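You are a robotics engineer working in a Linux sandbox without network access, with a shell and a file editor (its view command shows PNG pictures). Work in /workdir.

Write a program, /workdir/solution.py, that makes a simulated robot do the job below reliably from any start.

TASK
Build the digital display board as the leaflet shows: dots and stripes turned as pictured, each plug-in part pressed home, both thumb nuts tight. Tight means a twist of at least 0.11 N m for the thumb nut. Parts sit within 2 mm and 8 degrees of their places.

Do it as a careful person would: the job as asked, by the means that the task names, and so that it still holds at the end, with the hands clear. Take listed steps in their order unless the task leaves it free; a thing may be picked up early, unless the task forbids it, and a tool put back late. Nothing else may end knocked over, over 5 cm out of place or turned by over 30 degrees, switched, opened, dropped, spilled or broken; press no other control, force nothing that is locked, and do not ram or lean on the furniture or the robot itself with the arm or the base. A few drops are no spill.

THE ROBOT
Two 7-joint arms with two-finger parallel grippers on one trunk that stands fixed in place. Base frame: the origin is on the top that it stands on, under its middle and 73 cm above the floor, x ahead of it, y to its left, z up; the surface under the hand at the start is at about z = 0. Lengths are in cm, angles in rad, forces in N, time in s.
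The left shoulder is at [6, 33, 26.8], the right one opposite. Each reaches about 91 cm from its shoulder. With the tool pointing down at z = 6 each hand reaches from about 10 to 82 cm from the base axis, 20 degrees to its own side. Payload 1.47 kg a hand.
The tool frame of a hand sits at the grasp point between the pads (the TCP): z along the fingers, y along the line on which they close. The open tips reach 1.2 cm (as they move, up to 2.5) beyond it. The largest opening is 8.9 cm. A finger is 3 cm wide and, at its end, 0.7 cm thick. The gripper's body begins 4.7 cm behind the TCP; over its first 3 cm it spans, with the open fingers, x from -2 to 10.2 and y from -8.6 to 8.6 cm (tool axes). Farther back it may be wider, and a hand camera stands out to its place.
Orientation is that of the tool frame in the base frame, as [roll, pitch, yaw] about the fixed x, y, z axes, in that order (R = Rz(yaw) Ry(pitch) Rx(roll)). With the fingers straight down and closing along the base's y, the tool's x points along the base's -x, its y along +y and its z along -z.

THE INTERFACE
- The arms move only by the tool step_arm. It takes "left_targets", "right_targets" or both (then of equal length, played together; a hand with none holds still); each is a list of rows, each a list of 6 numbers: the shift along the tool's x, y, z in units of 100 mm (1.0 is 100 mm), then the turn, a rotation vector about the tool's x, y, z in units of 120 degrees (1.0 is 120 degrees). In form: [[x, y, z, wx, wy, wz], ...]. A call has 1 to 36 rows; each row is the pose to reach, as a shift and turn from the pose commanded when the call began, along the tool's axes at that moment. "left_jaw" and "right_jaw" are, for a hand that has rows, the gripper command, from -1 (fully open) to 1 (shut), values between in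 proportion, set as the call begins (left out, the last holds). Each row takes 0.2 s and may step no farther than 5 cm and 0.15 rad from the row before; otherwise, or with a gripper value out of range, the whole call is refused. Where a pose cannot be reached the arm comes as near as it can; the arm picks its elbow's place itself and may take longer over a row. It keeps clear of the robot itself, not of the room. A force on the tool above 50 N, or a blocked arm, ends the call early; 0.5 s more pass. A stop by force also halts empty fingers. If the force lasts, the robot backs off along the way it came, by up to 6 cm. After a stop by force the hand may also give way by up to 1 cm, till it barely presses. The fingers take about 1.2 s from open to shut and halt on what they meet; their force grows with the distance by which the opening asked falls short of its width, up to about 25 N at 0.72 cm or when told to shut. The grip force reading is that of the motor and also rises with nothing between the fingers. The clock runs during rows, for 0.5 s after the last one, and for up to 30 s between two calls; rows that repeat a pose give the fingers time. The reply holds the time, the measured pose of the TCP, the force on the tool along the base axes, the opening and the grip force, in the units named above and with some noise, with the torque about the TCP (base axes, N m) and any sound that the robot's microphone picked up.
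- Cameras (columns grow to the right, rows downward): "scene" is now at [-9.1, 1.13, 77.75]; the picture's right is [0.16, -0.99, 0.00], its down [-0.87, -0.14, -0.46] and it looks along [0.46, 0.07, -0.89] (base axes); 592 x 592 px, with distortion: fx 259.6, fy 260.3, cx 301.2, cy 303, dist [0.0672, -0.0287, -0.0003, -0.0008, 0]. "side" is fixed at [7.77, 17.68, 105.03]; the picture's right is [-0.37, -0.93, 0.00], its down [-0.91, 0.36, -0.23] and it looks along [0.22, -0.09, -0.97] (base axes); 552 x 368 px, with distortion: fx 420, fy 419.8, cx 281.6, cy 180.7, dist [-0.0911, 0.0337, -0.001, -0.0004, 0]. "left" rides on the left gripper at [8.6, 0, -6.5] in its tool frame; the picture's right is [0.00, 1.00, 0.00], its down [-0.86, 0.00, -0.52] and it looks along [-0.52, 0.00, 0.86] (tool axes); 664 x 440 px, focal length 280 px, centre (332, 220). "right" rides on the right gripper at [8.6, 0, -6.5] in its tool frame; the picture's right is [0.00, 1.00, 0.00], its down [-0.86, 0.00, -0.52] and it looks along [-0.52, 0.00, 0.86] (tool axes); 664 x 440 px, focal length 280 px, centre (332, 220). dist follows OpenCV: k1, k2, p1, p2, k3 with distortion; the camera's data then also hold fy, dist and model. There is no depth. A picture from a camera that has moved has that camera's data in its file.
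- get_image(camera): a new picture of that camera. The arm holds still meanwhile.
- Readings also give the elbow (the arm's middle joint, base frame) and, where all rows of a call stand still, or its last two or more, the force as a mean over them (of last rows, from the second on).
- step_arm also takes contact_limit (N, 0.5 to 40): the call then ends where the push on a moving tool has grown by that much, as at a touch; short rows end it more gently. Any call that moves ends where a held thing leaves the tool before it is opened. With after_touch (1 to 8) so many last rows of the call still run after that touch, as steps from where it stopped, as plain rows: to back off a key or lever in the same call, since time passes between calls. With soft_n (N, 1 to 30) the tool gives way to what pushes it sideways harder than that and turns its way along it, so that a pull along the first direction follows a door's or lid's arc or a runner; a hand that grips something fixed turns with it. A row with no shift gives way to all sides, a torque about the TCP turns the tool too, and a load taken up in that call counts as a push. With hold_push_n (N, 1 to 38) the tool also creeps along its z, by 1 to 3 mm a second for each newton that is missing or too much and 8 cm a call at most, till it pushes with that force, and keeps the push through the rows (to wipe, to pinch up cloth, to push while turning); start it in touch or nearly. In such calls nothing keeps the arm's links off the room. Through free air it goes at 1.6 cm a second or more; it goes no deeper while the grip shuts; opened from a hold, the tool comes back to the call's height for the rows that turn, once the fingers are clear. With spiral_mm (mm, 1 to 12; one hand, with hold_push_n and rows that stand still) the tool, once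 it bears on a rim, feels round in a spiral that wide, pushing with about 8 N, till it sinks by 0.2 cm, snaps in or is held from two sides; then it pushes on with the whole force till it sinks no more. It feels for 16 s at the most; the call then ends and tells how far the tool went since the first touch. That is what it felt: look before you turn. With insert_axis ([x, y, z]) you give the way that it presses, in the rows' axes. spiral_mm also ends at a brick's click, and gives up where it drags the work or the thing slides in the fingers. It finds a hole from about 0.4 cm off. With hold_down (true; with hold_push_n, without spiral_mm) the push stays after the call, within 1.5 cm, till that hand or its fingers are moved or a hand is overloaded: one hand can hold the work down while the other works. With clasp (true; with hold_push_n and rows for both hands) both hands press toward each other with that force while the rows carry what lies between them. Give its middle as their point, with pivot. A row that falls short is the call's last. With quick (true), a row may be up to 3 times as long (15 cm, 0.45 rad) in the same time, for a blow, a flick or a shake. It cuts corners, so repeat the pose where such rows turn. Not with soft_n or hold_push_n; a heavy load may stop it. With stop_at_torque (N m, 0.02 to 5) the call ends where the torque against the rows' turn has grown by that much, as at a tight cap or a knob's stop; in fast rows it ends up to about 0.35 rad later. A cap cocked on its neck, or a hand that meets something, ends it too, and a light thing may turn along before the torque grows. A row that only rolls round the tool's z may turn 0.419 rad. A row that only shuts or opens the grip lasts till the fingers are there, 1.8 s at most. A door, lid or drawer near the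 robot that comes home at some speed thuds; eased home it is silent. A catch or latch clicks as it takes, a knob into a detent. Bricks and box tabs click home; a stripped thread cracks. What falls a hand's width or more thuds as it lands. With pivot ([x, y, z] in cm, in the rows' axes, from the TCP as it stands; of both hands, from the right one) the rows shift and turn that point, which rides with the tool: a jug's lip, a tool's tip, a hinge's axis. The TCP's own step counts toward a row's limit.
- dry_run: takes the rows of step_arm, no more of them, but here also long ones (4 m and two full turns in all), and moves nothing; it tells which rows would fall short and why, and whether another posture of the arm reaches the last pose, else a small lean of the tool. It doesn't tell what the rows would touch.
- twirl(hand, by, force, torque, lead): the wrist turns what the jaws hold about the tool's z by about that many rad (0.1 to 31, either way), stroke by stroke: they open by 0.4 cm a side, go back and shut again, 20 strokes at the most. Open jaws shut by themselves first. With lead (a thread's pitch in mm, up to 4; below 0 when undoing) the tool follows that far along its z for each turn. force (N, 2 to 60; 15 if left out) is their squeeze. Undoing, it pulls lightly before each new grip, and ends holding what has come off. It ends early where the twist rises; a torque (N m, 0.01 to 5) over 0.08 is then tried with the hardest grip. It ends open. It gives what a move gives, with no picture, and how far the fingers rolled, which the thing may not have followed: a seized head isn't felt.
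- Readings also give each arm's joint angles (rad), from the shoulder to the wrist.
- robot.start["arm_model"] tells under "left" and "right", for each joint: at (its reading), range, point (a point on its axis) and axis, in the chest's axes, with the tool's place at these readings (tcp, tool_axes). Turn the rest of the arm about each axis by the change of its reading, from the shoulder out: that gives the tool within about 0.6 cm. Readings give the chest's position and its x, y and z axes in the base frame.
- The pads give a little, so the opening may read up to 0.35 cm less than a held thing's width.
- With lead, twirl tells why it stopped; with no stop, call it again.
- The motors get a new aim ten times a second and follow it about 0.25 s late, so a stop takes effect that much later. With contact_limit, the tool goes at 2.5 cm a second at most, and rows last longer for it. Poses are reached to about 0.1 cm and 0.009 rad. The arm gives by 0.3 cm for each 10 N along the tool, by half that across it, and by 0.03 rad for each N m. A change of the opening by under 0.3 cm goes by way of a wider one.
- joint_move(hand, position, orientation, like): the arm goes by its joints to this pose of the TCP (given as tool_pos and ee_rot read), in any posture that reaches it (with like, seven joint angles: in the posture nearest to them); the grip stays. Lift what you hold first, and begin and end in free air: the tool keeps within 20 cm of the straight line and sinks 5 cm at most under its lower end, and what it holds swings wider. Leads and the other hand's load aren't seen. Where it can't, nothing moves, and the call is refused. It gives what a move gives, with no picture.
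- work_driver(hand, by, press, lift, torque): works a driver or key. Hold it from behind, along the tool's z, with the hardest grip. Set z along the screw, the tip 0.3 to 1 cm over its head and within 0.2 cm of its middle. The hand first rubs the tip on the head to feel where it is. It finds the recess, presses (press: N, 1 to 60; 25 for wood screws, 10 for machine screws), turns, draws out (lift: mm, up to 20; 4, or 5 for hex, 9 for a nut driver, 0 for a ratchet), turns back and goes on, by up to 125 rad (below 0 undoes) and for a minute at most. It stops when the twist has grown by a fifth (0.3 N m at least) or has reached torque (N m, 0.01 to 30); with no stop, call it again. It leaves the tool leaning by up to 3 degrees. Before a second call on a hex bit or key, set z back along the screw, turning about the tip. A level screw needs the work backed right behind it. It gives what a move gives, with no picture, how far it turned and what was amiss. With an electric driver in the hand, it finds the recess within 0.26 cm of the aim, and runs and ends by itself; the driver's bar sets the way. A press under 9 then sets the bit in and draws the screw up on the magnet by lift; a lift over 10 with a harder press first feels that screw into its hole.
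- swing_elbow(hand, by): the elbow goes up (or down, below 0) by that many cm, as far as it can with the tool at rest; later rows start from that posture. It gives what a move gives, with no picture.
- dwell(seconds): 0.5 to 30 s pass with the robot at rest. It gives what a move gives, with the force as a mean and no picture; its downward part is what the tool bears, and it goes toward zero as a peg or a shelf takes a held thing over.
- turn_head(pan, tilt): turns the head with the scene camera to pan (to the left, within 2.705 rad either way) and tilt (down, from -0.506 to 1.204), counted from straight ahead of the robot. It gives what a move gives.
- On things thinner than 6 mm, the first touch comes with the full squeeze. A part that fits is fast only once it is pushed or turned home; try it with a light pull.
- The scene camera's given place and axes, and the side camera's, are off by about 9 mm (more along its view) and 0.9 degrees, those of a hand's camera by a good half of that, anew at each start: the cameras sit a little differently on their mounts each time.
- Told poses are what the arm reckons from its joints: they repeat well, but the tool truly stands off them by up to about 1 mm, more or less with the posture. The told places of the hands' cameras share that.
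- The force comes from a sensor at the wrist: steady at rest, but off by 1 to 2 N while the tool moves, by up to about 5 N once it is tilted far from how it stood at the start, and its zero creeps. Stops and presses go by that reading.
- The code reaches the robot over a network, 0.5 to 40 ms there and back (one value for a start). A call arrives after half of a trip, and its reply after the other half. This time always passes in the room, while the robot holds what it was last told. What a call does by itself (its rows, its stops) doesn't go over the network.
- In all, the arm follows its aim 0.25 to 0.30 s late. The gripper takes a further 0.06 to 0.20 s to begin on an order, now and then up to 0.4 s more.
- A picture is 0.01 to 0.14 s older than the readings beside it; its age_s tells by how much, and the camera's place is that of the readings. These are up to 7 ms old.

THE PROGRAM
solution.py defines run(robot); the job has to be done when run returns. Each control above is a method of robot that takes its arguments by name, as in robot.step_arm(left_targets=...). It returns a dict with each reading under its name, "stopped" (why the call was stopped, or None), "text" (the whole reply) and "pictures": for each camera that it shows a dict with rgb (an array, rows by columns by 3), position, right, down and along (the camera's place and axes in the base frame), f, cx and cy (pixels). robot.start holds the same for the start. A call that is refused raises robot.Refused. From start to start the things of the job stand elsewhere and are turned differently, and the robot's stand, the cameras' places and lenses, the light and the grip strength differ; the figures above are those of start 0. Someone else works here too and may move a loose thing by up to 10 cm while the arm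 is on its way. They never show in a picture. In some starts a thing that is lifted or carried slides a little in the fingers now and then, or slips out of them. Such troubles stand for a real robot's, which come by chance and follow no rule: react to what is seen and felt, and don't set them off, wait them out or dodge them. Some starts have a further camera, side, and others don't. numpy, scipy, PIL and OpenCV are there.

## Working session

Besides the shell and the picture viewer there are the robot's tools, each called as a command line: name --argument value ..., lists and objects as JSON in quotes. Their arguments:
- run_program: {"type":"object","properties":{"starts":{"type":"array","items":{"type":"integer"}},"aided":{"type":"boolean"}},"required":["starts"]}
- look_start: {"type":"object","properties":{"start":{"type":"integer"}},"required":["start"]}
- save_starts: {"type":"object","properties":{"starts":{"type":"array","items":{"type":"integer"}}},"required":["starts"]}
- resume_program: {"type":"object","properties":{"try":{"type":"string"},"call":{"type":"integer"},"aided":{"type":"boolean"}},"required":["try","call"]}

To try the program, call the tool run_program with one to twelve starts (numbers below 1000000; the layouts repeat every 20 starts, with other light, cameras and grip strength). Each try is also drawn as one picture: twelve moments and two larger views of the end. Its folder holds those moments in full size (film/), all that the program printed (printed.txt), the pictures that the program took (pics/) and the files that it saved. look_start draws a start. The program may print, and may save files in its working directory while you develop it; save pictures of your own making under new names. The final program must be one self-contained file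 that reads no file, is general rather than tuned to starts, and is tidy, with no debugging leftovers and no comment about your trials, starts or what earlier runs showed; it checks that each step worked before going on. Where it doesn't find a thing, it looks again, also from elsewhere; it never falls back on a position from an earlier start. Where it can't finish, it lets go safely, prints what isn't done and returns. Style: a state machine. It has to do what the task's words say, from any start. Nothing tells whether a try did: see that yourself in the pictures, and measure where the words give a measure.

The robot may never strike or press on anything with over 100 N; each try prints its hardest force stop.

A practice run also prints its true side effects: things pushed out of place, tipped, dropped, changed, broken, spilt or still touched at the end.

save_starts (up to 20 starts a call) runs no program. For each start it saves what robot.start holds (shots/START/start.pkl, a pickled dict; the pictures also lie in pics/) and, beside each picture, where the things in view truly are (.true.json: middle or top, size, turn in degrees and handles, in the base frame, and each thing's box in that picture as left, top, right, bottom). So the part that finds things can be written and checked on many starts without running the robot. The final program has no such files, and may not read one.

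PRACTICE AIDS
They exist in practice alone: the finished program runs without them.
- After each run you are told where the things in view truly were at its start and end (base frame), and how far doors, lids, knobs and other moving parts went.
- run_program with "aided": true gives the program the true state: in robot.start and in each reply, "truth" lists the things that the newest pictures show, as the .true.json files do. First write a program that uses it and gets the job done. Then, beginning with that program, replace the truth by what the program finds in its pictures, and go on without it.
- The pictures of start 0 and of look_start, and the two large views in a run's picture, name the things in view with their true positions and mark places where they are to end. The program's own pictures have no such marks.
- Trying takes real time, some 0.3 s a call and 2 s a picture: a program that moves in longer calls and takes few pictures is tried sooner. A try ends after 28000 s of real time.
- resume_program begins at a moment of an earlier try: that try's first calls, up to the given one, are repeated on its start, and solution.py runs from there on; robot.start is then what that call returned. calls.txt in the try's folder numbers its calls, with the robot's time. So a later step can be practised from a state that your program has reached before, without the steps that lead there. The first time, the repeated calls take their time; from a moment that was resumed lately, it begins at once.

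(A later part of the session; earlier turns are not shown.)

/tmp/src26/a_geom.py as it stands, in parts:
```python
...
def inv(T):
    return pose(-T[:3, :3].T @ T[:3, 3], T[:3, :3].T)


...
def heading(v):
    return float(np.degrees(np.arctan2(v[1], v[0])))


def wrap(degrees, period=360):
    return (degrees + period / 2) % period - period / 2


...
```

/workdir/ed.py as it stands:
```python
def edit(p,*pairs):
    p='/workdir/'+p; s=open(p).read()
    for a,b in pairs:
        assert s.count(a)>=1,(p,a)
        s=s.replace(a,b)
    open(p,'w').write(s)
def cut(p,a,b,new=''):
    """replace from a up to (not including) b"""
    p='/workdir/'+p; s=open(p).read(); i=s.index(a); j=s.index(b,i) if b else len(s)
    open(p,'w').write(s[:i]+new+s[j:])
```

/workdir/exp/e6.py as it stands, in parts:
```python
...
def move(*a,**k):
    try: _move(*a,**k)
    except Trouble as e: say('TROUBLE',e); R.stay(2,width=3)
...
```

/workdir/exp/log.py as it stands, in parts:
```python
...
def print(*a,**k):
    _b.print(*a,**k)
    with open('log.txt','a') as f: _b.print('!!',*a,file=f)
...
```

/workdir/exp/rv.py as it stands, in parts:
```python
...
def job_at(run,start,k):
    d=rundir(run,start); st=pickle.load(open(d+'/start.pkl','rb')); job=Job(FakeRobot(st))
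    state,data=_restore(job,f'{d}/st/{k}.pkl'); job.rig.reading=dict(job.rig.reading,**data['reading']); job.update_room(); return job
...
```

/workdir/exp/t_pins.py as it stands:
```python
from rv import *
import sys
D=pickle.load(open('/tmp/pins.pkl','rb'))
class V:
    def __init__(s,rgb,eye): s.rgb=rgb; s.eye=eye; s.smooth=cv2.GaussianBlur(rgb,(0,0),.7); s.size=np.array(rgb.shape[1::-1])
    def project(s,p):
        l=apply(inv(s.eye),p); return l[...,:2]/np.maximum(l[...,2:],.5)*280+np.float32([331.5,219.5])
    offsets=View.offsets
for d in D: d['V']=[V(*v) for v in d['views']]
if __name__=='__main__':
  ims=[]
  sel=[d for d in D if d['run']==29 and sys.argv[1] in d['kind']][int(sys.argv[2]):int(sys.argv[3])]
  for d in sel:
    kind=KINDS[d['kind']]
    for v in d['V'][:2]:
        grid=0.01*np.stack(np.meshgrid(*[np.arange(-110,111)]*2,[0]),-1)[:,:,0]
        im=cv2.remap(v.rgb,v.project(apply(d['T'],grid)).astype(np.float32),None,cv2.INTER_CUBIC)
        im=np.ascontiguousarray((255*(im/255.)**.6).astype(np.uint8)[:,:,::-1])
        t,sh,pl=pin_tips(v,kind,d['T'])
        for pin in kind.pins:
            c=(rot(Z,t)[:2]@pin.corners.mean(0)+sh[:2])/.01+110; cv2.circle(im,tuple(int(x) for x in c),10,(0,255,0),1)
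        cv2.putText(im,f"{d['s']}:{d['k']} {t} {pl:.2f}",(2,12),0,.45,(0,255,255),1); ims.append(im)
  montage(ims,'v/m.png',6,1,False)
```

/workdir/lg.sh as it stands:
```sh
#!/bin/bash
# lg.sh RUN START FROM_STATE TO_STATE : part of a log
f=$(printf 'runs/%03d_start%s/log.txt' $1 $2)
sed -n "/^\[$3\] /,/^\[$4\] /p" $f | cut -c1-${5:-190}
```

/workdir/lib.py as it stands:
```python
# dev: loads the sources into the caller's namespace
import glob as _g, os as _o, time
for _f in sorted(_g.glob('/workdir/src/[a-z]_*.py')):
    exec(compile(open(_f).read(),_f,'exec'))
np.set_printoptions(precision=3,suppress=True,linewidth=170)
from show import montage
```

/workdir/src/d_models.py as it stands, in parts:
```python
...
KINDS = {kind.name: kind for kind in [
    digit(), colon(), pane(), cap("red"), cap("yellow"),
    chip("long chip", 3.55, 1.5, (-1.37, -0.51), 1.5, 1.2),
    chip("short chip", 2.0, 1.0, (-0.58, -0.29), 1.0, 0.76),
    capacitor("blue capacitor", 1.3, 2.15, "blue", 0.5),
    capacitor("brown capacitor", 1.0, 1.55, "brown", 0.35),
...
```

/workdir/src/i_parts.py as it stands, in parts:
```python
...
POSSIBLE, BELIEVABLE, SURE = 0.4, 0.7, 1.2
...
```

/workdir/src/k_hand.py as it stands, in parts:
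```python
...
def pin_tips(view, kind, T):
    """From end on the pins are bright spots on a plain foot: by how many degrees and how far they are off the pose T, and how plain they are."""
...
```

```bash
cd /workdir && ./lg.sh 29 62 131 140 170 | grep -v '#[0-9]* [0-9]* jo' | cut -c1-150; sed -n '/def _admit/,/def find_at_home/p' src/i_parts.py
```

```text
[131] call 749 SHOW blue capacitor 
   #750 1262 st l14  p=[37.04,2.94,20.97] F=[-0.4,-0.3,-1.2] w=1.27  
   #754 1270 st r3 jaw=-1.0 p=[30.77,-5.41,14.71] F=[0.6,0.4,-0.1] w=8.88  
   #755 1271 st r3  p=[30.68,-0.06,13.57] F=[0.6,0.3,0.0] w=8.88  
   #756 pic 127 right e=[-0.06  0.02 -0.03] [ 2 -3  6]
   #757 1272 st r3  p=[30.88,-1.02,13.64] F=[0.3,0.1,0.1] w=8.88  
   #758 pic 128 right e=[ 0.05 -0.02  0.04] [-2  2 -9]
   #759 1274 st r5  p=[32.64,-4.75,14.09] F=[0.5,-0.2,-0.1] w=8.88  
   #760 pic 129 right e=[-0.04 -0.   -0.04] [-3  3  3]
   #761 1276 st r6  p=[30.76,-4.04,15.37] F=[0.3,0.4,0.2] w=8.88  
   #762 pic 130 right e=[-0.01 -0.   -0.01] [ 3 -2  2]
   #764 1282 st r3  p=[39.42,-4.73,14.15] F=[0.5,0.0,0.3] w=8.88  
   #765 pic 131 right e=[0.01 0.02 0.02] [-2  0  4]
   #768 1291 st r3  p=[30.71,-5.4,14.73] F=[0.6,0.5,0.3] w=8.88  
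  . pins (np.int64(-23), np.int64(4)) [[-0.42, 0.0, 0.0], [0.04, -0.1, 0.0]] [0.25 0.25]
!! blue capacitor: the pins don't show where they should be
[132] call 771 RECOVER blue capacitor 
[133] call 771 SET_DOWN blue capacitor 
   #772 1300 st l14  p=[35.31,34.08,7.77] F=[-0.2,-0.4,-1.4] w=1.27  
   #773 1302 st l9 lim=6 p=[35.28,34.06,4.24] F=[0.0,-0.2,-1.3] w=1.27  
   #774 1307 st l25 lim=2 p=[35.35,34.06,2.97] F=[-0.2,-0.3,-0.7] w=1.27 row 25: touch 
   #775 1309 st l2 jaw=0.51 p=[35.35,34.06,2.98] F=[-0.1,-0.1,-0.9] w=2.16  
   #776 1310 st l5  p=[35.39,34.03,5.53] F=[0.0,-0.4,-1.5] w=2.16  
[134] call 776 CHOOSE blue capacitor 
[135] call 776 INSPECT blue capacitor 
   #777 1313 st l8 jaw=-1.0 p=[35.06,29.6,7.61] F=[0.0,-0.4,-1.2] w=8.83  
   #778 pic 132 left e=[0.03 0.01 0.04] [1 8 4]
   #779 1314 st l4  p=[31.96,38.06,7.56] F=[-0.1,-0.2,-1.3] w=8.83  
   #780 pic 133 left e=[ 0.    0.02 -0.01] [ 3 -3  2]
  . review blue capacitor -> blue capacitor [34.04 33.97  0.65] up 0.00 yaw -87 m 3.2 s 0.61 l 0 moved [ 0.04 -0.03 -0.  ]
[136] call 780 CHOOSE blue capacitor 
[137] call 780 SEARCH blue capacitor 
   #781 1318 st l11 jaw=1.0 p=[29.46,29.51,11.86] F=[0.3,-0.2,-1.3] w=0.0  
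   #782 pic 134 left e=[-0.04 -0.01  0.02] [ 2 -3 -5]
   #783 1319 st l4  p=[38.58,29.6,11.79] F=[0.5,-0.2,-1.1] w=0.0  
   #784 pic 135 left e=[ 0.08  0.08 -0.05] [0 1 3]
[138] call 784 CHOOSE blue capacitor 
[139] call 784 INSPECT blue capacitor 
   #785 1323 st l9 jaw=-1.0 p=[36.64,30.19,7.5] F=[0.1,-0.3,-1.3] w=8.88  
   #786 pic 136 left e=[-0.04 -0.06  0.  ] [-5  3  0]
   #787 1325 st l4  p=[30.59,36.99,7.5] F=[0.0,0.0,-1.2] w=8.88  
   #788 pic 137 left e=[-0.04  0.07  0.  ] [ 1  1 -1]
  . review blue capacitor -> blue capacitor [34.03 33.93  0.65] up -0.01 yaw -88 m 3.4 s 0.64 l 0 moved [-0.02 -0.02  0.  ]
[140] call 788 CHOOSE blue capacitor 
    def _admit(self, part, keen=False):
        """Take a part into the map. If such a part is missing a fair likeness will do, and with `keen` a poor one."""
        if part.kind in self.missing() or part.kind not in SMALL_KINDS:
            credible = part.belief > BELIEVABLE or (keen and (part.belief > POSSIBLE or (part.share > 0.5 and part.match > 0.25)))
        else:
            credible = part.belief > max(SURE, min([2 * SURE] + [other.belief for other in self.loose if other.kind is part.kind]))
        if not credible or any(part.overlaps(other) for other in self.parts):
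            return False
        self.loose.append(part)
        return True

    def _likeliest(self, parts):
        missing = self.missing()
        return max(parts, key=lambda part: part.merit * (1 if part.kind in missing else 0.65))

    def _expect(self, views):
        for view in views:
            view.expect(list(self.fixtures.items()))
            for part in self.parts:
                view.overlook(part.kind.shape.solids, part.pose)

    def find_at_home(self, views):
```

```bash
cd /workdir && cat src/g_arm.py
```

```text
# ----------------------------------------------------------------------------
# Moving the arms
# ----------------------------------------------------------------------------

TALLEST, CRUISE_HEIGHT = 4.9, 8.5
ROOM_MARGIN, HAND_MARGIN, ARM_MARGIN = 1.2, 0.5, 2.0
JOINT_STRETCH = 0.7  # over a longer stretch the robot may choose a posture of its own
BENT_WRIST = 0.3  # a move by the joints neither starts nor ends with the wrist straight
CAMERA_PLACE, CAMERA_TILT = np.array([8.6, 0, -6.4]), 31.2


class Trouble(Exception):
    """A step did not work; the state machine decides how to go on."""


class NoWay(Trouble):
    """An arm can't get to where it should be."""


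class Slipped(Trouble):
    """A part has left the fingers."""

    def __init__(self, arm):
        super().__init__("the part slipped out of the fingers")
        self.place = arm.pose[:3, 3]


def between(a, b, shift_step, turn_step, long_way=False):
    """Poses from a (left out) to b, evenly spaced. The turn about the vertical may go the long way round."""
    turn = b[:3, :3] @ a[:3, :3].T
    spin = np.arctan2(turn[1, 0] - turn[0, 1], turn[0, 0] + turn[1, 1])
    tip = rotvec(rot(Z, -np.degrees(spin)) @ turn)
    if long_way:
        spin -= np.copysign(2 * np.pi, spin)
    shift = b[:3, 3] - a[:3, 3]
    n = int(max(np.linalg.norm(shift) / shift_step, np.hypot(spin, np.linalg.norm(tip)) / turn_step)) + 1
    return [pose(a[:3, 3] + t * shift, rot(Z, np.degrees(t * spin)) @ twist(np.r_[0, 0, 0, t * tip])[:3, :3] @ a[:3, :3])
            for t in np.arange(1, n + 1) / n]


def through(poses, shift_step=3.5, turn_step=0.135):
    return [T for a, b in zip(poses, poses[1:]) for T in between(a, b, shift_step, turn_step)]


def hand_gap(room, poses):
    """The least gap between the room and the hand at any of the poses."""
    poses = np.reshape(poses, (-1, 4, 4))
    return (room.distance(HAND_BALLS[:, :3] @ poses[:, :3, :3].transpose(0, 2, 1) + poses[:, None, :3, 3]) - HAND_BALLS[:, 3]).min()


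def lowest(T, balls=HAND_BALLS):
    return (apply(T, balls[:, :3])[:, 2] - balls[:, 3]).min()


def way_up(room, T, height=CRUISE_HEIGHT):
    """Poses from T to one where the whole hand is above that height; near a post they also lead away from it."""
    rise = max(0.0, height - lowest(T))
    apart = min(T[:3, 3] * [1, 1, 0] - POSTS, key=np.linalg.norm)
    for away in (0, 3, 6, 9):
        way = [T, shifted(T, min(rise, 2.5) * Z), shifted(T, rise * Z + away * unit(apart))]
        if np.linalg.norm(apart) > 22 or hand_gap(room, through(way, 1.0)) > min(2 * HAND_MARGIN, hand_gap(room, way[:2]) - 0.1):
            return way if away else way[::2]
    return way


def looking(point, distance, side, lean, off=0.0):
    """The tool pose whose camera sees the point from that distance, `off` degrees from its axis away from the fingers."""
    R = downward(side, lean)
    ray = R @ rot(Y, off - CAMERA_TILT) @ Z
    return pose(np.asarray(point) - distance * ray - R @ CAMERA_PLACE, R)


class Arm:
    def __init__(self, rig, name):
        self.rig, self.name = rig, name
        self.chain = Chain(rig.reading["arm_model"][name], np.array(rig.reading["chest position"]))
        self.camera = Camera(rig.reading["pictures"][name], self.pose)
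        self.aim = self.pose
        self.held, self.held_width = None, 0.0
        self.parked, self.out, self.unreached = None, True, []

    def _read(self, key):
        return np.array(self.rig.reading[f"{self.name}_{key}"], float)

    pose = property(lambda self: pose(self._read("tool_pos"), Rotation.from_euler("xyz", self._read("ee_rot")).as_matrix()))
    joints = property(lambda self: self._read("joint angles"))
    opening = property(lambda self: float(self._read("opening")))
    force = property(lambda self: self._read("ft_force"))
    torque = property(lambda self: self._read("ft_torque"))
    other = property(lambda self: self.rig.arms["right" if self.name == "left" else "left"])

    def look(self):
        """A view from the hand's camera. The arm rests in free air then, so later moves count from where it truly stands."""
        self.aim = self.pose
        picture = self.rig.robot.get_image(camera=self.name)["pictures"][self.name]
        return View(picture, self.camera, self.pose, self.opening, self.balls_in_sight(), self.held)

    def holds(self, width):
        return width - min(0.35, 0.6 * width) < self.opening < width + 0.15

    def _check_grip(self):
        if self.held and not self.holds(self.held_width):
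            raise Slipped(self)

    def balls_in_sight(self):
        """Spheres (x, y, z, radius) round what the camera may see of the arms."""
        centres, radii = self.spheres(self.joints)
        others, _ = self.other.spheres(self.other.joints)
        return np.vstack([np.c_[centres[0], radii][:-len(HAND_BALLS) - 4], np.c_[others[0], radii + 1.5]])

    # -- plain moves

    def follow(self, poses, width=None, rest=0, **options):
        """Go through the poses, one to a row. Tells why the robot stopped, if it did."""
        poses, self.out = list(poses) + [poses[-1]] * rest, True
        if width is not None:
            options[f"{self.name}_jaw"] = float(np.clip(1 - 2 * width / FULL_OPENING, -1, 1))
        while poses:
            rows = []
            for T in poses[:36]:
                step = inv(self.aim) @ T
                turn = rotvec(step[:3, :3])
                if rows and np.linalg.norm(turn) > 2.9:
                    break
                rows.append([float(v) for v in np.r_[step[:3, 3] / 10, turn / np.radians(120)]])
            reply = self.rig.call("step_arm", **{f"{self.name}_targets": rows}, **options)
            stopped = reply["stopped"] or ("it fell short" if "out of reach" in reply["text"] else None)
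            if stopped and "line" in stopped:
                line = through([self.aim, self.aim, *poses[:len(rows)]], 0.02)
                self.aim = min(line, key=lambda T: np.linalg.norm(T[:3, 3] - self._read("tool_pos")))
            else:
                self.aim = self.pose if stopped else poses[len(rows) - 1]
            poses = poses[len(rows):]
            self._check_grip()
            if stopped:
                return stopped
        return None

    def glide(self, *poses, step=3.5, **options):
        return self.follow(through([self.aim, *poses], step), **options)

    def stay(self, rows=1, **options):
        return self.follow([self.aim] * rows, **options)

    # -- moves that keep clear of the room

    def spheres(self, q):
        centres, radii = self.chain.spheres(q)
        tools = self.chain.tool_at(q)
        hand = np.einsum("nab,kb->nka", tools[:, :3, :3], HAND_BALLS[:, :3]) + tools[:, None, :3, 3]
        return np.concatenate([centres, hand], 1), np.r_[radii, HAND_BALLS[:, 3]]

    def clearance(self, q):
        """The least gap, at each posture, to the room, the arm's own upper part and the other arm as it will stand by then."""
        centres, radii = self.spheres(q)
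        gaps = self.rig.room.distance(centres) - radii
        links = slice(2, -len(HAND_BALLS))
        gap = np.minimum(gaps[:, links].min(1), gaps[:, links.stop:].min(1) + ROOM_MARGIN - HAND_MARGIN)
        gap = np.minimum(gap, self.rig.relief.under_balls(centres[:, links], radii[links]).min(1) + 0.5)
        hand = len(radii) - len(HAND_BALLS) - 4
        own = np.linalg.norm(centres[:, hand:, None] - centres[:, None, :5], axis=-1) - radii[hand:, None] - radii[:5]
        gap = np.minimum(gap, own.min((1, 2)) + 1.5)
        other = self.other
        leaving = other is self.rig.busy and other.parked is not None and not other.held
        others, other_radii = other.spheres(other.parked if leaving else other.joints)
        apart = cdist(centres.reshape(-1, 3), others[0]).reshape(len(centres), len(radii), -1) - radii[:, None] - other_radii - ARM_MARGIN
        apart[:, links.stop:, links.stop:] += ARM_MARGIN
        return np.minimum(gap, apart.min((1, 2)))

    def headroom(self, T, width=None):
        """How far the hand at T, with what it holds, is above anything that may stand on the table."""
        tips = [(x, y, fingertip(w)) for w in (self.opening, self.opening if width is None else width)
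                for x in (-1.6, 1.6) for y in (-w / 2 - 0.7, w / 2 + 0.7)]
        if self.held:
            tips += list(apply(self.held[1], self.held[0].shape.corners))
        return min(apply(T, tips)[:, 2].min(), lowest(T, HAND_BALLS[:-HAND_TIPS])) - TALLEST

    def track(self, q, poses):
        """The postures (n x rows x 7) that the arm takes along the poses from the postures q, and which get through."""
        q = np.atleast_2d(q)
        path, good = [], np.ones(len(q), bool)
        for T in poses:
            after, reached = self.chain.solve(np.tile(T, (len(q), 1, 1)), q, rounds=8)
            good &= reached & (self.chain.slack(after) > 0.02) & (np.abs(after - q).max(1) < 0.8)
            path.append(after)
            q = after
            if not good.any():
                break
        return np.stack(path, 1), good

    def strain(self, q, poses):
        """How awkward it is to go through the poses from each of the postures q; infinite where it can't be done."""
        path, good = self.track(q, poses)
        if not good.any():
            return np.full(len(good), np.inf)
        gap = self.clearance(path.reshape(-1, 7)).reshape(len(path), -1).min(1)
        slack = self.chain.slack(path).min(1)
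        cost = (np.abs(path[:, -1, 2]) + 0.8 * np.abs(path[:, -1, 4]) + np.maximum(0, 5 - gap)
                + 8 * np.maximum(0, 0.2 - slack) + 5 * np.maximum(0, BENT_WRIST - np.abs(path[:, :, 5]).min(1)))
        return np.where(good & (gap > ROOM_MARGIN), cost, np.inf)

    def best_postures(self, poses):
        """Postures above the first pose from which all the poses are reached, the easiest first, and their strain."""
        way = way_up(self.rig.room, poses[0])
        q = self.chain.postures(poses[0]) if hand_gap(self.rig.room, poses) > HAND_MARGIN else np.zeros((0, 7))
        if len(q):
            path, good = self.track(q, through(way))
            q = path[good, -1]
        if not len(q):
            return q, np.zeros(0)
        cost = self.strain(q, way[-1:] + through([*way[::-1], *poses[1:]]))
        order = [i for i in np.argsort(cost) if np.isfinite(cost[i])]
        return q[order], cost[order]

    def reach_cost(self, *poses):
        for T, other in product(self.unreached, poses):
            apart = difference(T, other)
            if np.linalg.norm(apart[:2]) < 2 and abs(apart[2]) < 6 and np.linalg.norm(apart[3:]) < 0.3:
                return np.inf
        cost = self.best_postures(poses)[1]
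        return cost[0] if len(cost) else np.inf

    def _safe(self, path):
        """Whether a path of postures keeps its distance, or at least comes no closer than it starts."""
        gap = self.clearance(np.vstack([self.joints, path]))
        return gap.min() > min(ROOM_MARGIN, gap[0] - 0.15)

    def _go(self, poses, **options):
        stopped = self.follow(poses, **options)
        if stopped or np.linalg.norm(self.pose[:3, 3] - poses[-1][:3, 3]) > 0.6:
            self.unreached.append(poses[-1])
            raise Trouble(f"the {self.name} arm did not get through: {stopped or 'it fell short'}")

    def rise(self):
        way = way_up(self.rig.room, self.pose)
        if way[-1][2, 3] > self.pose[2, 3] + 0.3:
            self._go(through(way))

    def travel(self, target, then=(), width=None):
        """Go to the target, in a posture from which the poses `then` can be reached; over the top unless the straight way is free."""
        postures, costs = self.best_postures([target, *then])
        up, down = way_up(self.rig.room, self.pose), way_up(self.rig.room, target)[::-1]
        routes = [through(up) + between(up[-1], down[0], 3.5, 0.135, way) + through(down) for way in (False, True)]
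        if min(self.headroom(T, width) for T in through([self.pose, self.pose, target], 1.5, 0.1)) > -0.15:
            routes.insert(0, through([self.pose, target]))
        for route in routes:
            path, good = self.track(self.joints, route)
            if good[0] and self._safe(path[0]):
                cost = self.strain(path[:, -1], [target] + through([target, *then]))[0]
                if cost < (costs[0] + 1.2 if len(costs) else np.inf):
                    return self._go(route, width=width, rest=1)
        if len(postures):
            self.rise()
        if not any(self._swing(q) for q in postures[:4]):
            self.unreached += [target, *then]
            raise NoWay(f"the {self.name} arm finds no free way to {target[:3, 3].round(1)}")
        return self._go(through([self.pose, *down]), width=width, rest=1)

    def approach(self, target, then=(), width=None):
        """Go to a pose among the things on the table; the last stretch is slow and ends at a touch."""
        way = way_up(self.rig.room, target, lowest(target) - self.headroom(target, width))[::-1]
        self.travel(way[0], [*way[1:], *then], width)
        if way[0][2, 3] > target[2, 3] + 0.02:
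            self._go(through(way, 0.5), contact_limit=6, rest=1)

    def travel_to_any(self, ways, width=None):
        """Go to the first pose of the handiest of the ways, each a list of poses, and give that way."""
        turns = [np.linalg.norm(rotvec((inv(self.aim) @ way[0])[:3, :3])) for way in ways]
        costs = np.array([self.reach_cost(*way) for way in ways]) + turns
        for i in np.argsort(costs)[:min(4, np.isfinite(costs).sum())]:
            try:
                self.travel(ways[i][0], ways[i][1:], width)
                return ways[i]
            except NoWay:
                pass
        raise NoWay(f"the {self.name} arm reaches none of the places that it should go to")

    def park(self, places):
        """Get out of the other arm's way, in the same posture each time."""
        self.rise()
        if self.parked is None or not self._swing(self.parked):
            self.travel_to_any([[T] for T in places])
            self.parked = self.joints
        self.out = False

    def _airy(self, postures):
        """Whether the way by the joints through the postures keeps its distance and stays above the things on the table."""
        path = np.vstack([np.linspace(a, b, 2 + int(np.abs(b - a).max() / 0.08)) for a, b in zip([self.joints, *postures], postures)])
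        centres, radii = self.spheres(path)
        return self._safe(path) and (centres[:, :, 2] - radii).min() > CRUISE_HEIGHT - 2.5

    def _swing(self, goal):
        """Change to a posture by the joints, straight or by way of postures with the hand in the open."""
        for bend in np.copysign(BENT_WRIST, goal[5]) * np.array([1, -1]):
            bent = np.r_[self.joints[:5], bend, self.joints[6]]
            if abs(self.joints[5]) < 0.6 * BENT_WRIST and self._airy([bent]):
                self._go(through([self.aim, self.chain.tool_at(bent)[0]]), rest=1)
        middle = (self.joints + goal) / 2
        raised = middle - [0, 0.3, 0, 0.1, 0, 0, 0]
        ahead = np.r_[self.chain.postures(pose(self.chain.shoulder + [30, -0.15 * self.chain.shoulder[1], -3], downward(0)))[0, :6], middle[6]]
        detours = np.linspace(self.joints, ahead, 40) + RANDOM.normal(0, 0.3, (40, 7))
        ways = [[goal], [raised, goal], [ahead, goal]] + [[q, *rest] for q in detours for rest in ([goal], [ahead, goal]) if self.chain.slack(q) > 0.1]
        refusals = 0
        for way in ways:
            stops = np.vstack([np.linspace(a, b, 2 + int(np.abs(b - a)[:6].max() / JOINT_STRETCH))[1:] for a, b in zip([self.joints, *way], way)])
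            stops[:-1, 5] = np.copysign(np.maximum(np.abs(stops[:-1, 5]), BENT_WRIST), stops[:-1, 5])
            if refusals < 3 and self._airy(stops):
                try:
                    for q in stops:
                        self._joint_move(q)
                    return True
                except self.rig.robot.Refused:
                    refusals += 1
        return False

    def _joint_move(self, q):
        T, self.out = self.chain.tool_at(q)[0], True
        reply = self.rig.call("joint_move", hand=self.name, position=T[:3, 3].tolist(), like=q.tolist(),
                              orientation=Rotation.from_matrix(T[:3, :3]).as_euler("xyz").tolist())
        self.aim = self.pose if reply["stopped"] else T
        self._check_grip()
        if reply["stopped"] or np.abs(self.joints - q).max() > JOINT_STRETCH:
            raise Trouble(f"the {self.name} arm did not take its posture: {reply['stopped']}")


class Rig:
    """The robot with its latest readings, and the room as far as it is known."""

    def __init__(self, robot):
        self.robot, self.reading = robot, robot.start
        self.room = self.relief = self.busy = None
        self.snaps = 0
        self.arms = {name: Arm(self, name) for name in ("left", "right")}

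    def call(self, control, **arguments):
        self.reading = getattr(self.robot, control)(**arguments)
        self.snaps += bool(re.search(r"heard:.*snap", self.reading["text"]))
        return self.reading
```

```bash
cd /workdir && cat > /tmp/t.py <<'E'
import sys; sys.path.insert(0,'/workdir/exp')
from rv import *
for k in (3,128,135,139):
    job=job_at(29,62,k)
    print(k,[(p.kind.name,p.middle.round(1).tolist(),round(p.match,1),round(p.share,2),p.inspected) for p in job.table.loose if 'blue' in p.kind.name or k==135])
E
./py /tmp/t.py; grep -n "blue cap" runs/029_start62/log.txt | grep review | tail -5 | cut -c1-170;  grep -E '^\[2(3|4|5|6)[0-9]\] .*PICK' runs/029_start62/log.txt
```

```text
3 []
128 [('blue capacitor', [25.4, 28.0, 0.6], np.float64(3.8), np.float64(0.61), False), ('blue capacitor', [27.3, 33.4, 0.6], np.float64(3.8), np.float64(0.73), False)]
135 [('pane', [28.9, -33.2, 2.1], np.float64(4.8), np.float64(0.6), False), ('fuse', [19.7, -33.8, 2.0], np.float64(5.4), np.float64(0.63), False), ('cell', [19.7, -38.6, 1.9], np.float64(1.7), np.float64(0.6), False), ('buzzer', [35.6, 4.1, 1.0], np.float64(4.5), np.float64(0.71), False), ('nut', [14.7, -29.6, 0.4], np.float64(3.8), np.float64(0.63), False), ('blue capacitor', [25.4, 28.0, 0.6], np.float64(3.8), np.float64(0.61), False), ('relay', [14.2, 19.4, 0.8], np.float64(2.6), np.float64(0.42), False), ('nut', [35.9, -24.7, 0.4], np.float64(3.3), np.float64(0.61), False), ('spacer', [33.6, -9.1, 0.8], np.float64(5.1), np.float64(0.53), False), ('yellow cap', [36.0, -30.0, 0.5], np.float64(3.7), np.float64(0.57), False), ('red cap', [9.6, -3.4, 0.5], np.float64(3.5), np.float64(0.64), False), ('spacer', [33.6, -20.2, 0.8], np.float64(4.9), np.float64(0.59), False), ('blue capacitor', [34.0, 34.0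, 0.6], np.float64(3.7), np.float64(0.68), False)]
139 [('blue capacitor', [25.4, 28.0, 0.6], np.float64(3.8), np.float64(0.61), False), ('blue capacitor', [34.0, 33.9, 0.6], np.float64(3.9), np.float64(0.63), False)]
1326:  . review blue capacitor -> blue capacitor [34.04 33.94  0.65] up 0.00 yaw -87 m 3.4 s 0.61 l 0 moved [-0.03  0.01  0.  ]
1339:  . review blue capacitor -> blue capacitor [34.04 33.92  0.65] up -0.01 yaw -89 m 3.4 s 0.59 l 0 moved [-0.02  0.02  0.  ]
1352:  . review blue capacitor -> blue capacitor [34.03 33.91  0.65] up 0.01 yaw -87 m 3.4 s 0.62 l 0 moved [-0.01 -0.02  0.  ]
1365:  . review blue capacitor -> blue capacitor [24.42 26.79  0.65] up -0.07 yaw -68 m -3.3 s 0.08 l 0 moved [-0.99 -1.24  0.  ]
1380:  . review blue capacitor -> blue capacitor [34.04 33.93  0.65] up -0.00 yaw -88 m 3.4 s 0.63 l 0 moved [-0.01  0.05  0.  ]
[249] call 1021 PICK blue capacitor left cost 6.9 w 1.3 gap 0.45 2/-30/0 > -63/60/0 seats=True at [32.4 33.9  0.6]
```

```bash
cd /workdir && cat > /tmp/t.py <<'E'
import sys; sys.path.insert(0,'/workdir/exp')
from t_pins import *
for name in ('brown','blue','buzzer'):
  rows=[]
  for d in D:
    if name in d['kind'] and d['s']!=57:
        k=KINDS[d['kind']]; t=pin_tips(d['V'][0],k,d['T'])[0]
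        H=inv(d['T'])@d['tool']; c=heading(H[:3,1]); job=job_at(d['run'],d['s'],d['k']); st=job.move.start
        rows.append((round(wrap(c,180)),round(wrap(c-t,180)),round(t), 'up' if st[2,2]>.8 else f"roll{heading(st[2,:2]):.0f}", d['s']))
  print(name,' '.join(f'{a}>{b}({t},{u},{s})' for a,b,t,u,s in sorted(rows)))
E
./py /tmp/t.py
```

```text
brown -86>74(20,roll4,62) -84>72(24,roll6,41) -74>-75(1,roll-164,79) -55>-61(6,roll35,69) -52>-45(-8,roll38,120) -49>-63(14,roll41,62) -19>-15(-4,roll-109,64) -16>-21(5,roll-106,64) -15>-15(0,roll-105,65) -12>-15(3,roll-102,48) -9>-15(6,roll-99,65) -2>4(-6,roll-92,63) 8>1(7,roll-82,75) 11>16(-5,roll-79,75) 14>0(14,roll104,69) 15>0(15,up,70) 16>1(15,up,51) 16>18(-2,roll-74,63) 17>-3(20,roll107,120) 17>8(9,roll107,120) 27>17(10,roll-63,74) 37>15(22,roll-53,63) 55>72(-17,roll-35,62) 60>72(-12,roll-30,62) 61>45(16,roll-29,73) 64>76(-11,roll-26,62) 79>70(9,roll169,66)
blue -88>74(17,roll-178,41) -64>-68(4,roll-154,62) -63>-78(16,roll-153,62) -60>-63(3,roll-150,48) -58>-76(17,roll-148,69) -47>-47(0,roll-137,63) -44>-45(1,roll-134,75) -16>-16(0,roll-106,64) -16>-15(-2,roll-106,64) -16>-15(-1,roll-106,64) -15>-15(0,roll-105,64) -15>-11(-4,roll-105,64) -3>-2(-1,roll-93,74) -1>-12(12,roll-91,66) 0>0(0,up,65) 6>-12(19,roll96,120) 13>13(0,roll-77,79) 25>14(11,roll115,70) 28>12(16,roll118,70) 28>15(13,roll118,70) 30>19(11,up,51) 61>42(19,roll151,73) 68>50(18,roll158,73) 90>74(15,roll180,41)
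buzzer -75>-78(3,up,73) -75>-78(3,up,120) -75>-76(1,up,66) -75>-76(1,up,70) -75>-75(0,up,41) -75>-75(0,up,63) -75>-74(-1,up,51) -75>-74(-1,up,74) -75>-39(-36,up,120) -75>-28(-47,up,70) -75>11(-86,up,66) -75>13(-88,up,48) -75>17(88,up,51) -75>63(42,up,79) -75>64(41,up,41) -45>-44(-1,up,48) -45>11(-56,up,74) -30>-12(-18,up,75) -30>-12(-18,up,75) 15>0(15,up,64) 90>-89(-1,up,69) 90>-71(-19,up,65) 90>-63(-27,up,69) 90>-51(-39,up,73) 90>-40(-50,up,75) 90>57(33,up,63)
```

```bash
cd /workdir && cat > /tmp/e.py <<'E'
from ed import *
edit('src/i_parts.py',('''            credible = part.belief > max(SURE, min([2 * SURE] + [other.belief for other in self.loose if other.kind is part.kind]))
''','''            rivals = [other.belief for other in self.loose if other.kind is part.kind]
            credible = part.belief > SURE and (keen or part.belief > min([2 * SURE] + rivals))
'''))
E
./py /tmp/e.py; for s in 62 65 69 73 74 75; do echo "== $s"; grep -B7 -m2 'no free way' runs/029_start$s/log.txt | cut -c1-250; done; cat src/b_kin.py
```

```text
== 62
   #390 642 jo r0 dq=0.03 p=[19.45,15.28,56.8] F=[0.7,0.1,0.1] w=0.97  
   #391 644 jo r0 dq=0.01 p=[29.31,8.48,41.33] F=[0.4,0.0,0.3] w=0.97  
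   #392 645 jo r0 dq=0.03 p=[38.87,-2.27,33.45] F=[1.0,0.0,0.0] w=0.97  
   #393 647 jo r0 dq=0.02 p=[45.89,-9.74,32.08] F=[1.0,-0.5,0.2] w=0.97  
   #394 648 jo r0 dq=0.01 p=[48.2,-10.69,31.54] F=[0.6,0.0,0.2] w=0.97  
   #395 650 jo r0 dq=0.01 p=[46.95,-13.82,25.49] F=[0.7,-0.1,0.1] w=0.97  
   REFUSED joint_move it found no way there; nothing moved
!! brown capacitor: the right arm finds no free way to [ 21.3 -16.7   8.1]
== 65
   REFUSED joint_move it found no way there; nothing moved
   REFUSED joint_move it found no way there; nothing moved
   REFUSED joint_move it found no way there; nothing moved
   REFUSED joint_move it found no way there; nothing moved
   REFUSED joint_move it found no way there; nothing moved
   REFUSED joint_move it found no way there; nothing moved
   REFUSED joint_move it found no way there; nothing moved
!! cell: the right arm finds no free way to [28.5 -1.3  8.4]
== 69
   #158 275 st l4 jaw=-1.0 p=[23.97,18.34,7.36] F=[0.1,0.4,0.3] w=8.88  
   #159 pic 42 left e=[-0.02  0.04  0.02] [-2  2 -4]
   #160 277 st l4  p=[23.0,27.18,7.31] F=[0.2,0.1,0.5] w=8.88  
   #161 pic 43 left e=[-0.02 -0.06 -0.03] [-2  2  3]
  . review digit -> digit [17.81 22.21  0.98] up 1.00 yaw 6 m 5.7 s 0.75 l 0 moved [0.   0.06 0.  ]
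[31] call 161 PLAN digit 4 
[32] call 161 PICK digit 4 left cost 2.9 w 3.4 gap 0.45 -174/0/0 > 90/0/0 seats=True at [17.8 22.2  0. ]
!! digit 4: the left arm finds no free way to [18.4 22.3  7.2]
--
   #167 290 st l4 jaw=-1.0 p=[25.01,23.26,6.1] F=[0.3,0.4,0.6] w=8.88  
   #168 pic 44 left e=[-0.01  0.01  0.  ] [2 1 2]
   #169 291 st l4  p=[20.46,15.44,6.08] F=[0.2,0.6,0.2] w=8.88  
   #170 pic 45 left e=[-0.06 -0.01 -0.02] [2 1 2]
  . review digit -> digit [17.78 22.19  0.98] up 1.00 yaw 6 m 5.4 s 0.73 l 0 moved [-0.03 -0.03  0.  ]
[36] call 170 PLAN digit 4 
[37] call 170 PICK digit 4 left cost 2.9 w 3.4 gap 0.45 6/0/0 > -90/0/0 seats=True at [17.8 22.2  0. ]
!! digit 4: the left arm finds no free way to [18.4 22.3  7.2]
== 73
   #749 pic 157 right e=[ 0.01 -0.04  0.12] [-2 -3  3]
   #750 1420 st r4  p=[9.79,-54.49,7.77] F=[-0.2,-0.7,-0.8] w=8.88  
   #751 pic 158 right e=[-0.03  0.05 -0.03] [-2  1 -1]
  . review nut -> nut [  8.1  -42.6    0.36] up 1.00 yaw -4 m 3.6 s 0.74 l 0 moved [-0.05  0.03  0.  ]
[163] call 751 PLAN right nut 
[164] call 751 PICK right nut right cost 6.2 w 1.8 gap 0.45 101/52/0 > -120/52/0 seats=True at [  8.1 -42.6   0.7]
   #752 1423 st r1  p=[9.8,-54.42,10.93] F=[-0.2,-0.4,-0.9] w=8.88  
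!! right nut: the right arm finds no free way to [  8.3 -43.5   7.7]
== 74
   #769 1493 jo r0 dq=0.01 p=[26.68,-27.37,15.77] F=[0.9,-0.7,-0.8] w=8.88  
   REFUSED joint_move it found no way there; nothing moved
   REFUSED joint_move it found no way there; nothing moved
   #770 1494 jo r0 dq=0.02 p=[27.17,-25.31,21.77] F=[0.4,-0.8,-0.7] w=8.88  
   REFUSED joint_move it found no way there; nothing moved
   #771 1495 jo r0 dq=0.01 p=[36.03,-28.08,23.86] F=[0.5,-0.9,-1.2] w=8.88  
   REFUSED joint_move it found no way there; nothing moved
!! right nut: the right arm finds no free way to [ 14.4 -25.8   7.8]
== 75
   REFUSED joint_move it found no way there; nothing moved
   REFUSED joint_move it found no way there; nothing moved
   REFUSED joint_move it found no way there; nothing moved
   REFUSED joint_move it found no way there; nothing moved
   REFUSED joint_move it found no way there; nothing moved
   REFUSED joint_move it found no way there; nothing moved
   REFUSED joint_move it found no way there; nothing moved
!! buzzer: the right arm finds no free way to [23.1 -4.2  8.4]
--
   REFUSED joint_move it found no way there; nothing moved
   REFUSED joint_move it found no way there; nothing moved
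   REFUSED joint_move it found no way there; nothing moved
   REFUSED joint_move it found no way there; nothing moved
   REFUSED joint_move it found no way there; nothing moved
   REFUSED joint_move it found no way there; nothing moved
   REFUSED joint_move it found no way there; nothing moved
!! buzzer: the right arm finds no free way to [ 17.1 -15.4   8. ]

# ----------------------------------------------------------------------------
# Arm kinematics
# ----------------------------------------------------------------------------


class Chain:
    """One arm's joints, from the model that the robot tells."""

    def __init__(self, model, chest):
        self.at = np.array(model["at"])
        self.low, self.high = np.array(model["range"]).T
        self.points = np.array(model["point"]) + chest
        self.axes = unit(model["axis"])
        self.tool = pose(np.array(model["tcp"]) + chest, Rotation.from_matrix(np.array(model["tool_axes"]).T).as_matrix())
        self.shoulder = self.points[0]
        self.sense = np.sign(self.axes[0, 2])
        self.balls = self._balls()

    def _balls(self):
        """Spheres round the links: (joint that carries it, centre at the model's readings, radius)."""
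        upright = self.frames(np.zeros((1, 7)))[0]
        outline = [(1, 0, 0, 6, 6), (1, 0, 9, 4, 6), (2, 0, 18, 0, 6), (2, 5.2, 29.3, 3, 6), (3, 5.2, 29.3, 6.5, 5),
                   (3, -2.5, 31, 5, 5), (3, -2.5, 39, 2, 5), (4, -2.5, 47, 0, 5), (4, -2.5, 55, 3, 5),
                   (4, -2.5, 63.5, 4, 5), (5, -10, 63.5, 0, 5), (5, -10, 70, 0, 4.5)]
        return [(j, apply(inv(upright[j]), self.shoulder + [x, s * y, z]), r)
                for j, x, z, y, r in outline for s in ((1, -1) if y else (1,))]

    def frames(self, q):
        """For postures q (n x 7), how each link has moved from the model's readings."""
        out = np.empty((len(q), 7, 4, 4))
        T = np.eye(4)
        for j in range(7):
            K = np.cross(np.eye(3), self.axes[j])
            a = (q[:, j] - self.at[j])[:, None, None]
            step = np.tile(np.eye(4), (len(q), 1, 1))
            step[:, :3, :3] += np.sin(a) * K + (1 - np.cos(a)) * (K @ K)
            step[:, :3, 3] = self.points[j] - step[:, :3, :3] @ self.points[j]
            out[:, j] = T = T @ step
        return out

    def tool_at(self, q):
        return self.frames(np.atleast_2d(q))[:, 6] @ self.tool

    def spheres(self, q):
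        """Centres (n x k x 3) and radii (k) of the spheres round the links."""
        F = self.frames(np.atleast_2d(q))
        centres = np.stack([F[:, j, :3, :3] @ c + F[:, j, :3, 3] for j, c, _ in self.balls], 1)
        return centres, np.array([r for _, _, r in self.balls])

    def solve(self, targets, q, rounds=25):
        """Postures near q (n x 7) that reach the targets (n x 4 x 4), and which of them do."""
        q = np.array(q, float)
        for _ in range(rounds):
            F = self.frames(q)
            T = F[:, 6] @ self.tool
            error = np.hstack([(targets[:, :3, 3] - T[:, :3, 3]) / 30,
                               rotvec(targets[:, :3, :3] @ T[:, :3, :3].transpose(0, 2, 1))])
            size = np.linalg.norm(error, axis=1)
            if size.max() < 3e-4:
                break
            axes = np.einsum("njab,jb->nja", F[:, :, :3, :3], self.axes)
            points = np.einsum("njab,jb->nja", F[:, :, :3, :3], self.points) + F[:, :, :3, 3]
            J = np.concatenate([np.cross(axes, T[:, None, :3, 3] - points) / 30, axes], 2)
            gain = np.linalg.solve(J.transpose(0, 2, 1) @ J + 1e-3 * np.eye(6), error[..., None])
            step = (J @ gain)[..., 0]
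            q += step / np.maximum(1, np.abs(step).max(1, keepdims=True) / 0.5)
            q[:, :6] = np.clip(q[:, :6], self.low[:6], self.high[:6])
        q[:, 6] = wrap(q[:, 6], 2 * np.pi)
        return q, (size < 2e-3) & (self.slack(q) >= 0)

    def slack(self, q):
        """How far the postures are from the nearest joint limit."""
        return np.minimum(q - self.low, self.high - q).min(-1)

    def postures(self, target):
        """Postures that reach the target with the elbow swung to different sides."""
        flange = apply(target, [0, 0, -15]) - self.shoulder
        toward = np.arctan2(flange[1], flange[0])
        bend = np.interp(np.hypot(*flange[:2]), [20, 70], [-0.5, 0.8])
        seeds = [[self.sense * (toward - swing), bend, self.sense * swing, 2.6 - bend, 0, 0.6, 0]
                 for swing in (0, 0.4, -0.4, 0.8, -0.8, 1.3, -1.3)]
        seeds += [[self.sense * toward, bend, 0, 2.6 - bend, roll, 0.3, 0] for roll in (1.2, -1.2, 2.4, -2.4)]
        seeds = np.array(seeds)
        spin = (self.tool_at(seeds)[:, :3, :3].transpose(0, 2, 1) @ target[:3, :3])
        seeds[:, 6] = self.sense * np.arctan2(spin[:, 1, 0] - spin[:, 0, 1], spin[:, 0, 0] + spin[:, 1, 1])
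        q, good = self.solve(np.tile(target, (len(seeds), 1, 1)), seeds)
        return q[good]
```

```bash
cd /workdir && grep -h -c REFUSED runs/029_start*/log.txt | tr '\n' ' '; grep -h REFUSED runs/029_start*/log.txt | sort | uniq -c; grep -h -c ' jo ' runs/029_start*/log.txt | tr '\n' ' '; echo; grep -n -B30 -m1 'no free way' runs/029_start65/log.txt | cut -c1-120; grep -n -B14 -A12 -m1 'did not get through' runs/029_start74/log.txt | cut -c1-420
```

```text
7 2 1 21 1 0 9 0 14 48 0 3     106    REFUSED joint_move it found no way there; nothing moved
254 148 188 137 88 193 151 156 150 183 208 129 
623-   #471 812 st r2  p=[28.61,-24.87,11.03] F=[-0.3,0.3,0.0] w=8.88  
624-   #472 813 jo r0 dq=0.02 p=[41.41,-28.03,19.19] F=[-0.5,0.7,-0.4] w=8.88  
625-   #473 814 jo r0 dq=0.03 p=[44.57,-31.63,21.58] F=[-0.6,1.0,-0.2] w=8.88  
626-   #474 816 jo r0 dq=0.04 p=[36.94,-23.02,15.3] F=[-0.4,0.5,-0.4] w=8.88  
627-   #475 817 jo r0 dq=0.06 p=[22.57,-29.31,11.02] F=[-0.5,0.1,0.2] w=8.88  
628-   #476 820 st r4 jaw=0.73 p=[22.63,-29.25,7.39] F=[-0.4,0.3,0.2] w=1.2  
629-   #477 821 st r3 lim=6 p=[22.6,-29.33,6.71] F=[-0.2,0.1,0.2] w=1.2  
630-   #478 822 st r3  p=[22.61,-29.33,6.72] F=[-0.2,0.1,0.3] w=1.2  
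631-   #479 pic 105 right e=[ 0.01 -0.02 -0.01] [ 3 -1 -4]
632-  . track [-0.01 -0.08  0.  ] m 2.8 s 0.83
633-   #480 825 st r10 lim=4 p=[22.59,-29.31,4.54] F=[-0.3,0.1,0.2] w=1.2  
634-   #481 826 st r2 jaw=1.0 p=[22.59,-29.31,4.54] F=[-0.1,-0.2,0.1] w=0.33  
635-   #482 828 st r7  p=[22.6,-29.37,7.05] F=[-0.1,0.0,0.0] w=0.33  
636-[95] call 482 SEAT cell 
637-   #483 829 st r2  p=[22.52,-29.32,11.01] F=[-0.2,0.0,0.0] w=0.33  
638-   #484 831 jo r0 dq=0.05 p=[36.96,-14.69,15.79] F=[-0.5,0.1,-0.3] w=0.33  
639-   REFUSED joint_move it found no way there; nothing moved
640-   #485 832 jo r0 dq=0.05 p=[42.11,-7.89,26.49] F=[-0.4,0.1,-0.3] w=0.33  
641-   #486 833 jo r0 dq=0.02 p=[40.84,-0.68,39.71] F=[-0.3,-0.8,-1.7] w=0.33  
642-   REFUSED joint_move it found no way there; nothing moved
643-   REFUSED joint_move it found no way there; nothing moved
644-   REFUSED joint_move it found no way there; nothing moved
645-   REFUSED joint_move it found no way there; nothing moved
646-   REFUSED joint_move it found no way there; nothing moved
647-   REFUSED joint_move it found no way there; nothing moved
648-   REFUSED joint_move it found no way there; nothing moved
649-   REFUSED joint_move it found no way there; nothing moved
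650-   REFUSED joint_move it found no way there; nothing moved
651-   REFUSED joint_move it found no way there; nothing moved
652-   REFUSED joint_move it found no way there; nothing moved
653:!! cell: the right arm finds no free way to [28.5 -1.3  8.4]
1067-   #772 1500 jo r0 dq=0.00 p=[22.16,-26.03,10.93] F=[1.0,-0.9,-0.7] w=8.88  
1068-   #773 1501 st r4 jaw=-1.0 p=[22.15,-26.09,6.39] F=[0.7,-0.8,-0.9] w=8.88  
1069-   #774 pic 162 right e=[-0.06 -0.06  0.  ] [0 4 0]
1070-   #775 1502 st r4  p=[17.75,-18.13,6.38] F=[0.8,-0.8,-1.0] w=8.88  
1071-   #776 pic 163 right e=[ 0.04  0.11 -0.01] [ 2 -2  0]
1072-  . review nut -> nut [ 13.84 -25.67   0.36] up 1.00 yaw 13 m 2.6 s 0.72 l 0 moved [0.02 0.01 0.  ]
1073-[174] call 776 PLAN right nut 
1074-[175] call 776 PICK right nut right cost 5.0 w 1.8 gap 0.45 -92/45/0 > 45/45/0 seats=True at [ 13.8 -25.7   0.7]
1075-   #777 1507 st r2  p=[17.73,-18.26,11.02] F=[0.7,-0.4,-1.1] w=8.88  
1076-   #778 1509 jo r0 dq=0.01 p=[20.53,-16.97,17.09] F=[0.3,-0.5,-1.1] w=8.88  
1077-   #779 1511 jo r0 dq=0.00 p=[21.17,-16.25,22.26] F=[1.1,-0.9,-1.4] w=8.88  
1078-   #780 1513 jo r0 dq=0.01 p=[18.46,-20.09,15.63] F=[0.8,-0.9,-1.2] w=8.88  
1079-   #781 1516 jo r0 dq=0.01 p=[13.89,-25.06,10.82] F=[0.8,-1.4,-1.4] w=8.88  
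1080-   #782 1518 st r3 jaw=0.39 p=[13.89,-25.08,9.27] F=[1.3,-1.4,-1.1] w=2.63  right hand out of reach, approached as far as the arm can: row 2 (row 2: the arm would meet the robot's body; short by 1.5 cm and 0.0 rad)
1081:!! right nut: the right arm did not get through: it fell short
1082-[176] call 782 RECOVER right nut 
1083-   #783 1518 st r1  p=[13.86,-25.01,10.73] F=[0.9,-1.4,-1.6] w=2.63  
1084-[177] call 783 CHOOSE right nut 
1085-[178] call 783 INSPECT right nut 
1086-   #784 1523 jo r0 dq=0.02 p=[17.85,-15.55,18.16] F=[0.5,-0.8,-1.6] w=2.63  
1087-   #785 1524 jo r0 dq=0.03 p=[13.48,-17.29,10.91] F=[0.7,-0.6,-0.9] w=2.63  
1088-   #786 1526 st r3 jaw=-1.0 p=[13.47,-17.35,7.64] F=[0.9,-0.9,-0.9] w=8.88  
1089-   #787 pic 164 right e=[-0.02 -0.06  0.01] [-2 -1  1]
1090-   #788 1528 st r4  p=[21.3,-21.77,7.65] F=[0.8,-0.7,-1.1] w=8.88  
1091-   #789 pic 165 right e=[0.02 0.02 0.02] [0 1 0]
1092-  . review nut -> nut [ 13.83 -25.67   0.36] up 1.00 yaw 9 m 3.4 s 0.76 l 0 moved [-0.01 -0.    0.  ]
1093-[179] call 789 PLAN right nut 
```

```bash
cd /workdir && grep -n -B12 -A12 -m1 'did not take its posture' runs/029_start63/log.txt | cut -c1-330;  grep -n -B8 -A3 -m1 'did not get through' runs/029_start73/log.txt | cut -c1-420; ls runs/029_start63; head -5 runs/029_start63/calls.txt
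```

```text
272-   #208 pic 49 left e=[-0.01  0.01  0.17] [-2  1  8]
273-[40] call 208 CHOOSE long chip 
274-[41] call 208 INSPECT short chip 
275-   #209 368 st l7 jaw=-1.0 p=[17.75,11.28,7.36] F=[0.1,-0.2,0.6] w=8.84  
276-   #210 pic 50 left e=[-0.02  0.1  -0.01] [ 0 -2  0]
277-   #211 370 st l4  p=[8.89,11.19,7.4] F=[0.0,0.3,0.5] w=8.84  
278-   #212 pic 51 left e=[0.12 0.01 0.03] [ 0 -2  0]
279-  . review short chip -> short chip [13.22 16.84  0.77] up 1.00 yaw -46 m 5.8 s 0.71 l 0 moved [-0.06 -0.02  0.  ]
280-[42] call 212 PLAN short chip 
281-[43] call 212 PICK short chip left cost 4.6 w 2.0 gap 0.45 44/0/0 > 0/0/0 seats=True at [13.2 16.8  0. ]
282-   #213 372 st l2  p=[8.7,11.33,10.77] F=[0.1,0.0,0.8] w=8.84  the left forearm leant on something, up to 39 N
283-   #214 373 jo l0 dq=0.81 p=[8.55,10.86,10.99] F=[0.1,0.1,0.5] w=8.84 stopped: the arm was blocked (forearm on something outside) the left forearm leant on something, up to 46 N | stops so far: 1
284:!! short chip: the left arm did not take its posture: stopped (left hand): the arm was blocked (forearm on something outside); the commanded pose is now the measured one
285-[44] call 214 RECOVER short chip 
286-[45] call 214 CHOOSE short chip 
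287-[46] call 214 INSPECT short chip 
288-   #215 381 jo l0 dq=0.02 p=[15.89,10.11,11.02] F=[0.2,0.2,0.8] w=8.84  the left forearm leant on something, up to 14 N | stops so far: 1
289-   #216 382 st l4 jaw=-1.0 p=[15.89,10.04,6.13] F=[-0.1,0.1,1.0] w=8.84  stops so far: 1
290-   #217 pic 52 left e=[ 0.01 -0.06  0.03] [0 3 5]
291-   #218 383 st l4  p=[20.38,17.92,6.05] F=[0.4,0.3,0.6] w=8.84  stops so far: 1
292-   #219 pic 53 left e=[-0.    0.03 -0.05] [ 0  3 -5]
293-  . review short chip -> short chip [13.26 16.86  0.77] up 1.00 yaw -46 m 5.7 s 0.66 l 0 moved [0.05 0.03 0.  ]
294-[47] call 219 PLAN short chip 
295-[48] call 219 PICK short chip left cost 4.6 w 2.0 gap 0.45 44/0/0 > 0/0/0 seats=True at [13.3 16.9  0. ]
296-   #220 387 st l2  p=[20.5,18.01,9.59] F=[0.3,0.0,0.6] w=8.84 row 2: the arm was blocked (forearm on something outside) the left forearm leant on something, up to 78 N | stops so far: 2
997-  . review nut -> nut [  8.14 -42.64   0.36] up 1.00 yaw 1 m 3.5 s 0.68 l 0 moved [ 0.06 -0.05  0.  ]
998-[158] call 741 PLAN right nut 
999-[159] call 741 PICK right nut right cost 5.5 w 1.8 gap 0.45 136/52/0 > -120/52/0 seats=True at [  8.1 -42.6   0.7]
1000-   #742 1403 st r1  p=[-1.34,-50.06,10.9] F=[-0.2,-0.9,-0.4] w=8.88  
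1001-   #743 1406 jo r0 dq=0.01 p=[1.98,-50.56,13.37] F=[-0.1,-0.3,-0.5] w=8.88  
1002-   #744 1408 jo r0 dq=0.05 p=[5.89,-48.32,12.88] F=[-0.2,-0.2,-0.8] w=8.88  
1003-   #745 1411 jo r0 dq=0.03 p=[8.82,-43.27,10.72] F=[-0.4,-0.6,-0.8] w=8.88  
1004-   #746 1413 st r3 jaw=0.39 p=[8.9,-43.26,9.04] F=[-0.1,-0.6,-0.6] w=2.68  right hand out of reach, approached as far as the arm can: row 2 (row 2: the arm would meet the robot's body; short by 1.4 cm and 0.0 rad)
1005:!! right nut: the right arm did not get through: it fell short
1006-[160] call 746 RECOVER right nut 
1007-   #747 1414 st r1  p=[8.87,-43.28,10.71] F=[0.3,-0.6,-0.5] w=2.68  
1008-[161] call 747 CHOOSE right nut 
calls.txt
film
film.png
log.txt
meta.pkl
pics
printed.txt
solution.py
st
start.pkl
1 5.4 s step_arm
2 7.6 s step_arm
3 10.6 s step_arm
4 11.6 s step_arm
5 11.6 s get_image
```

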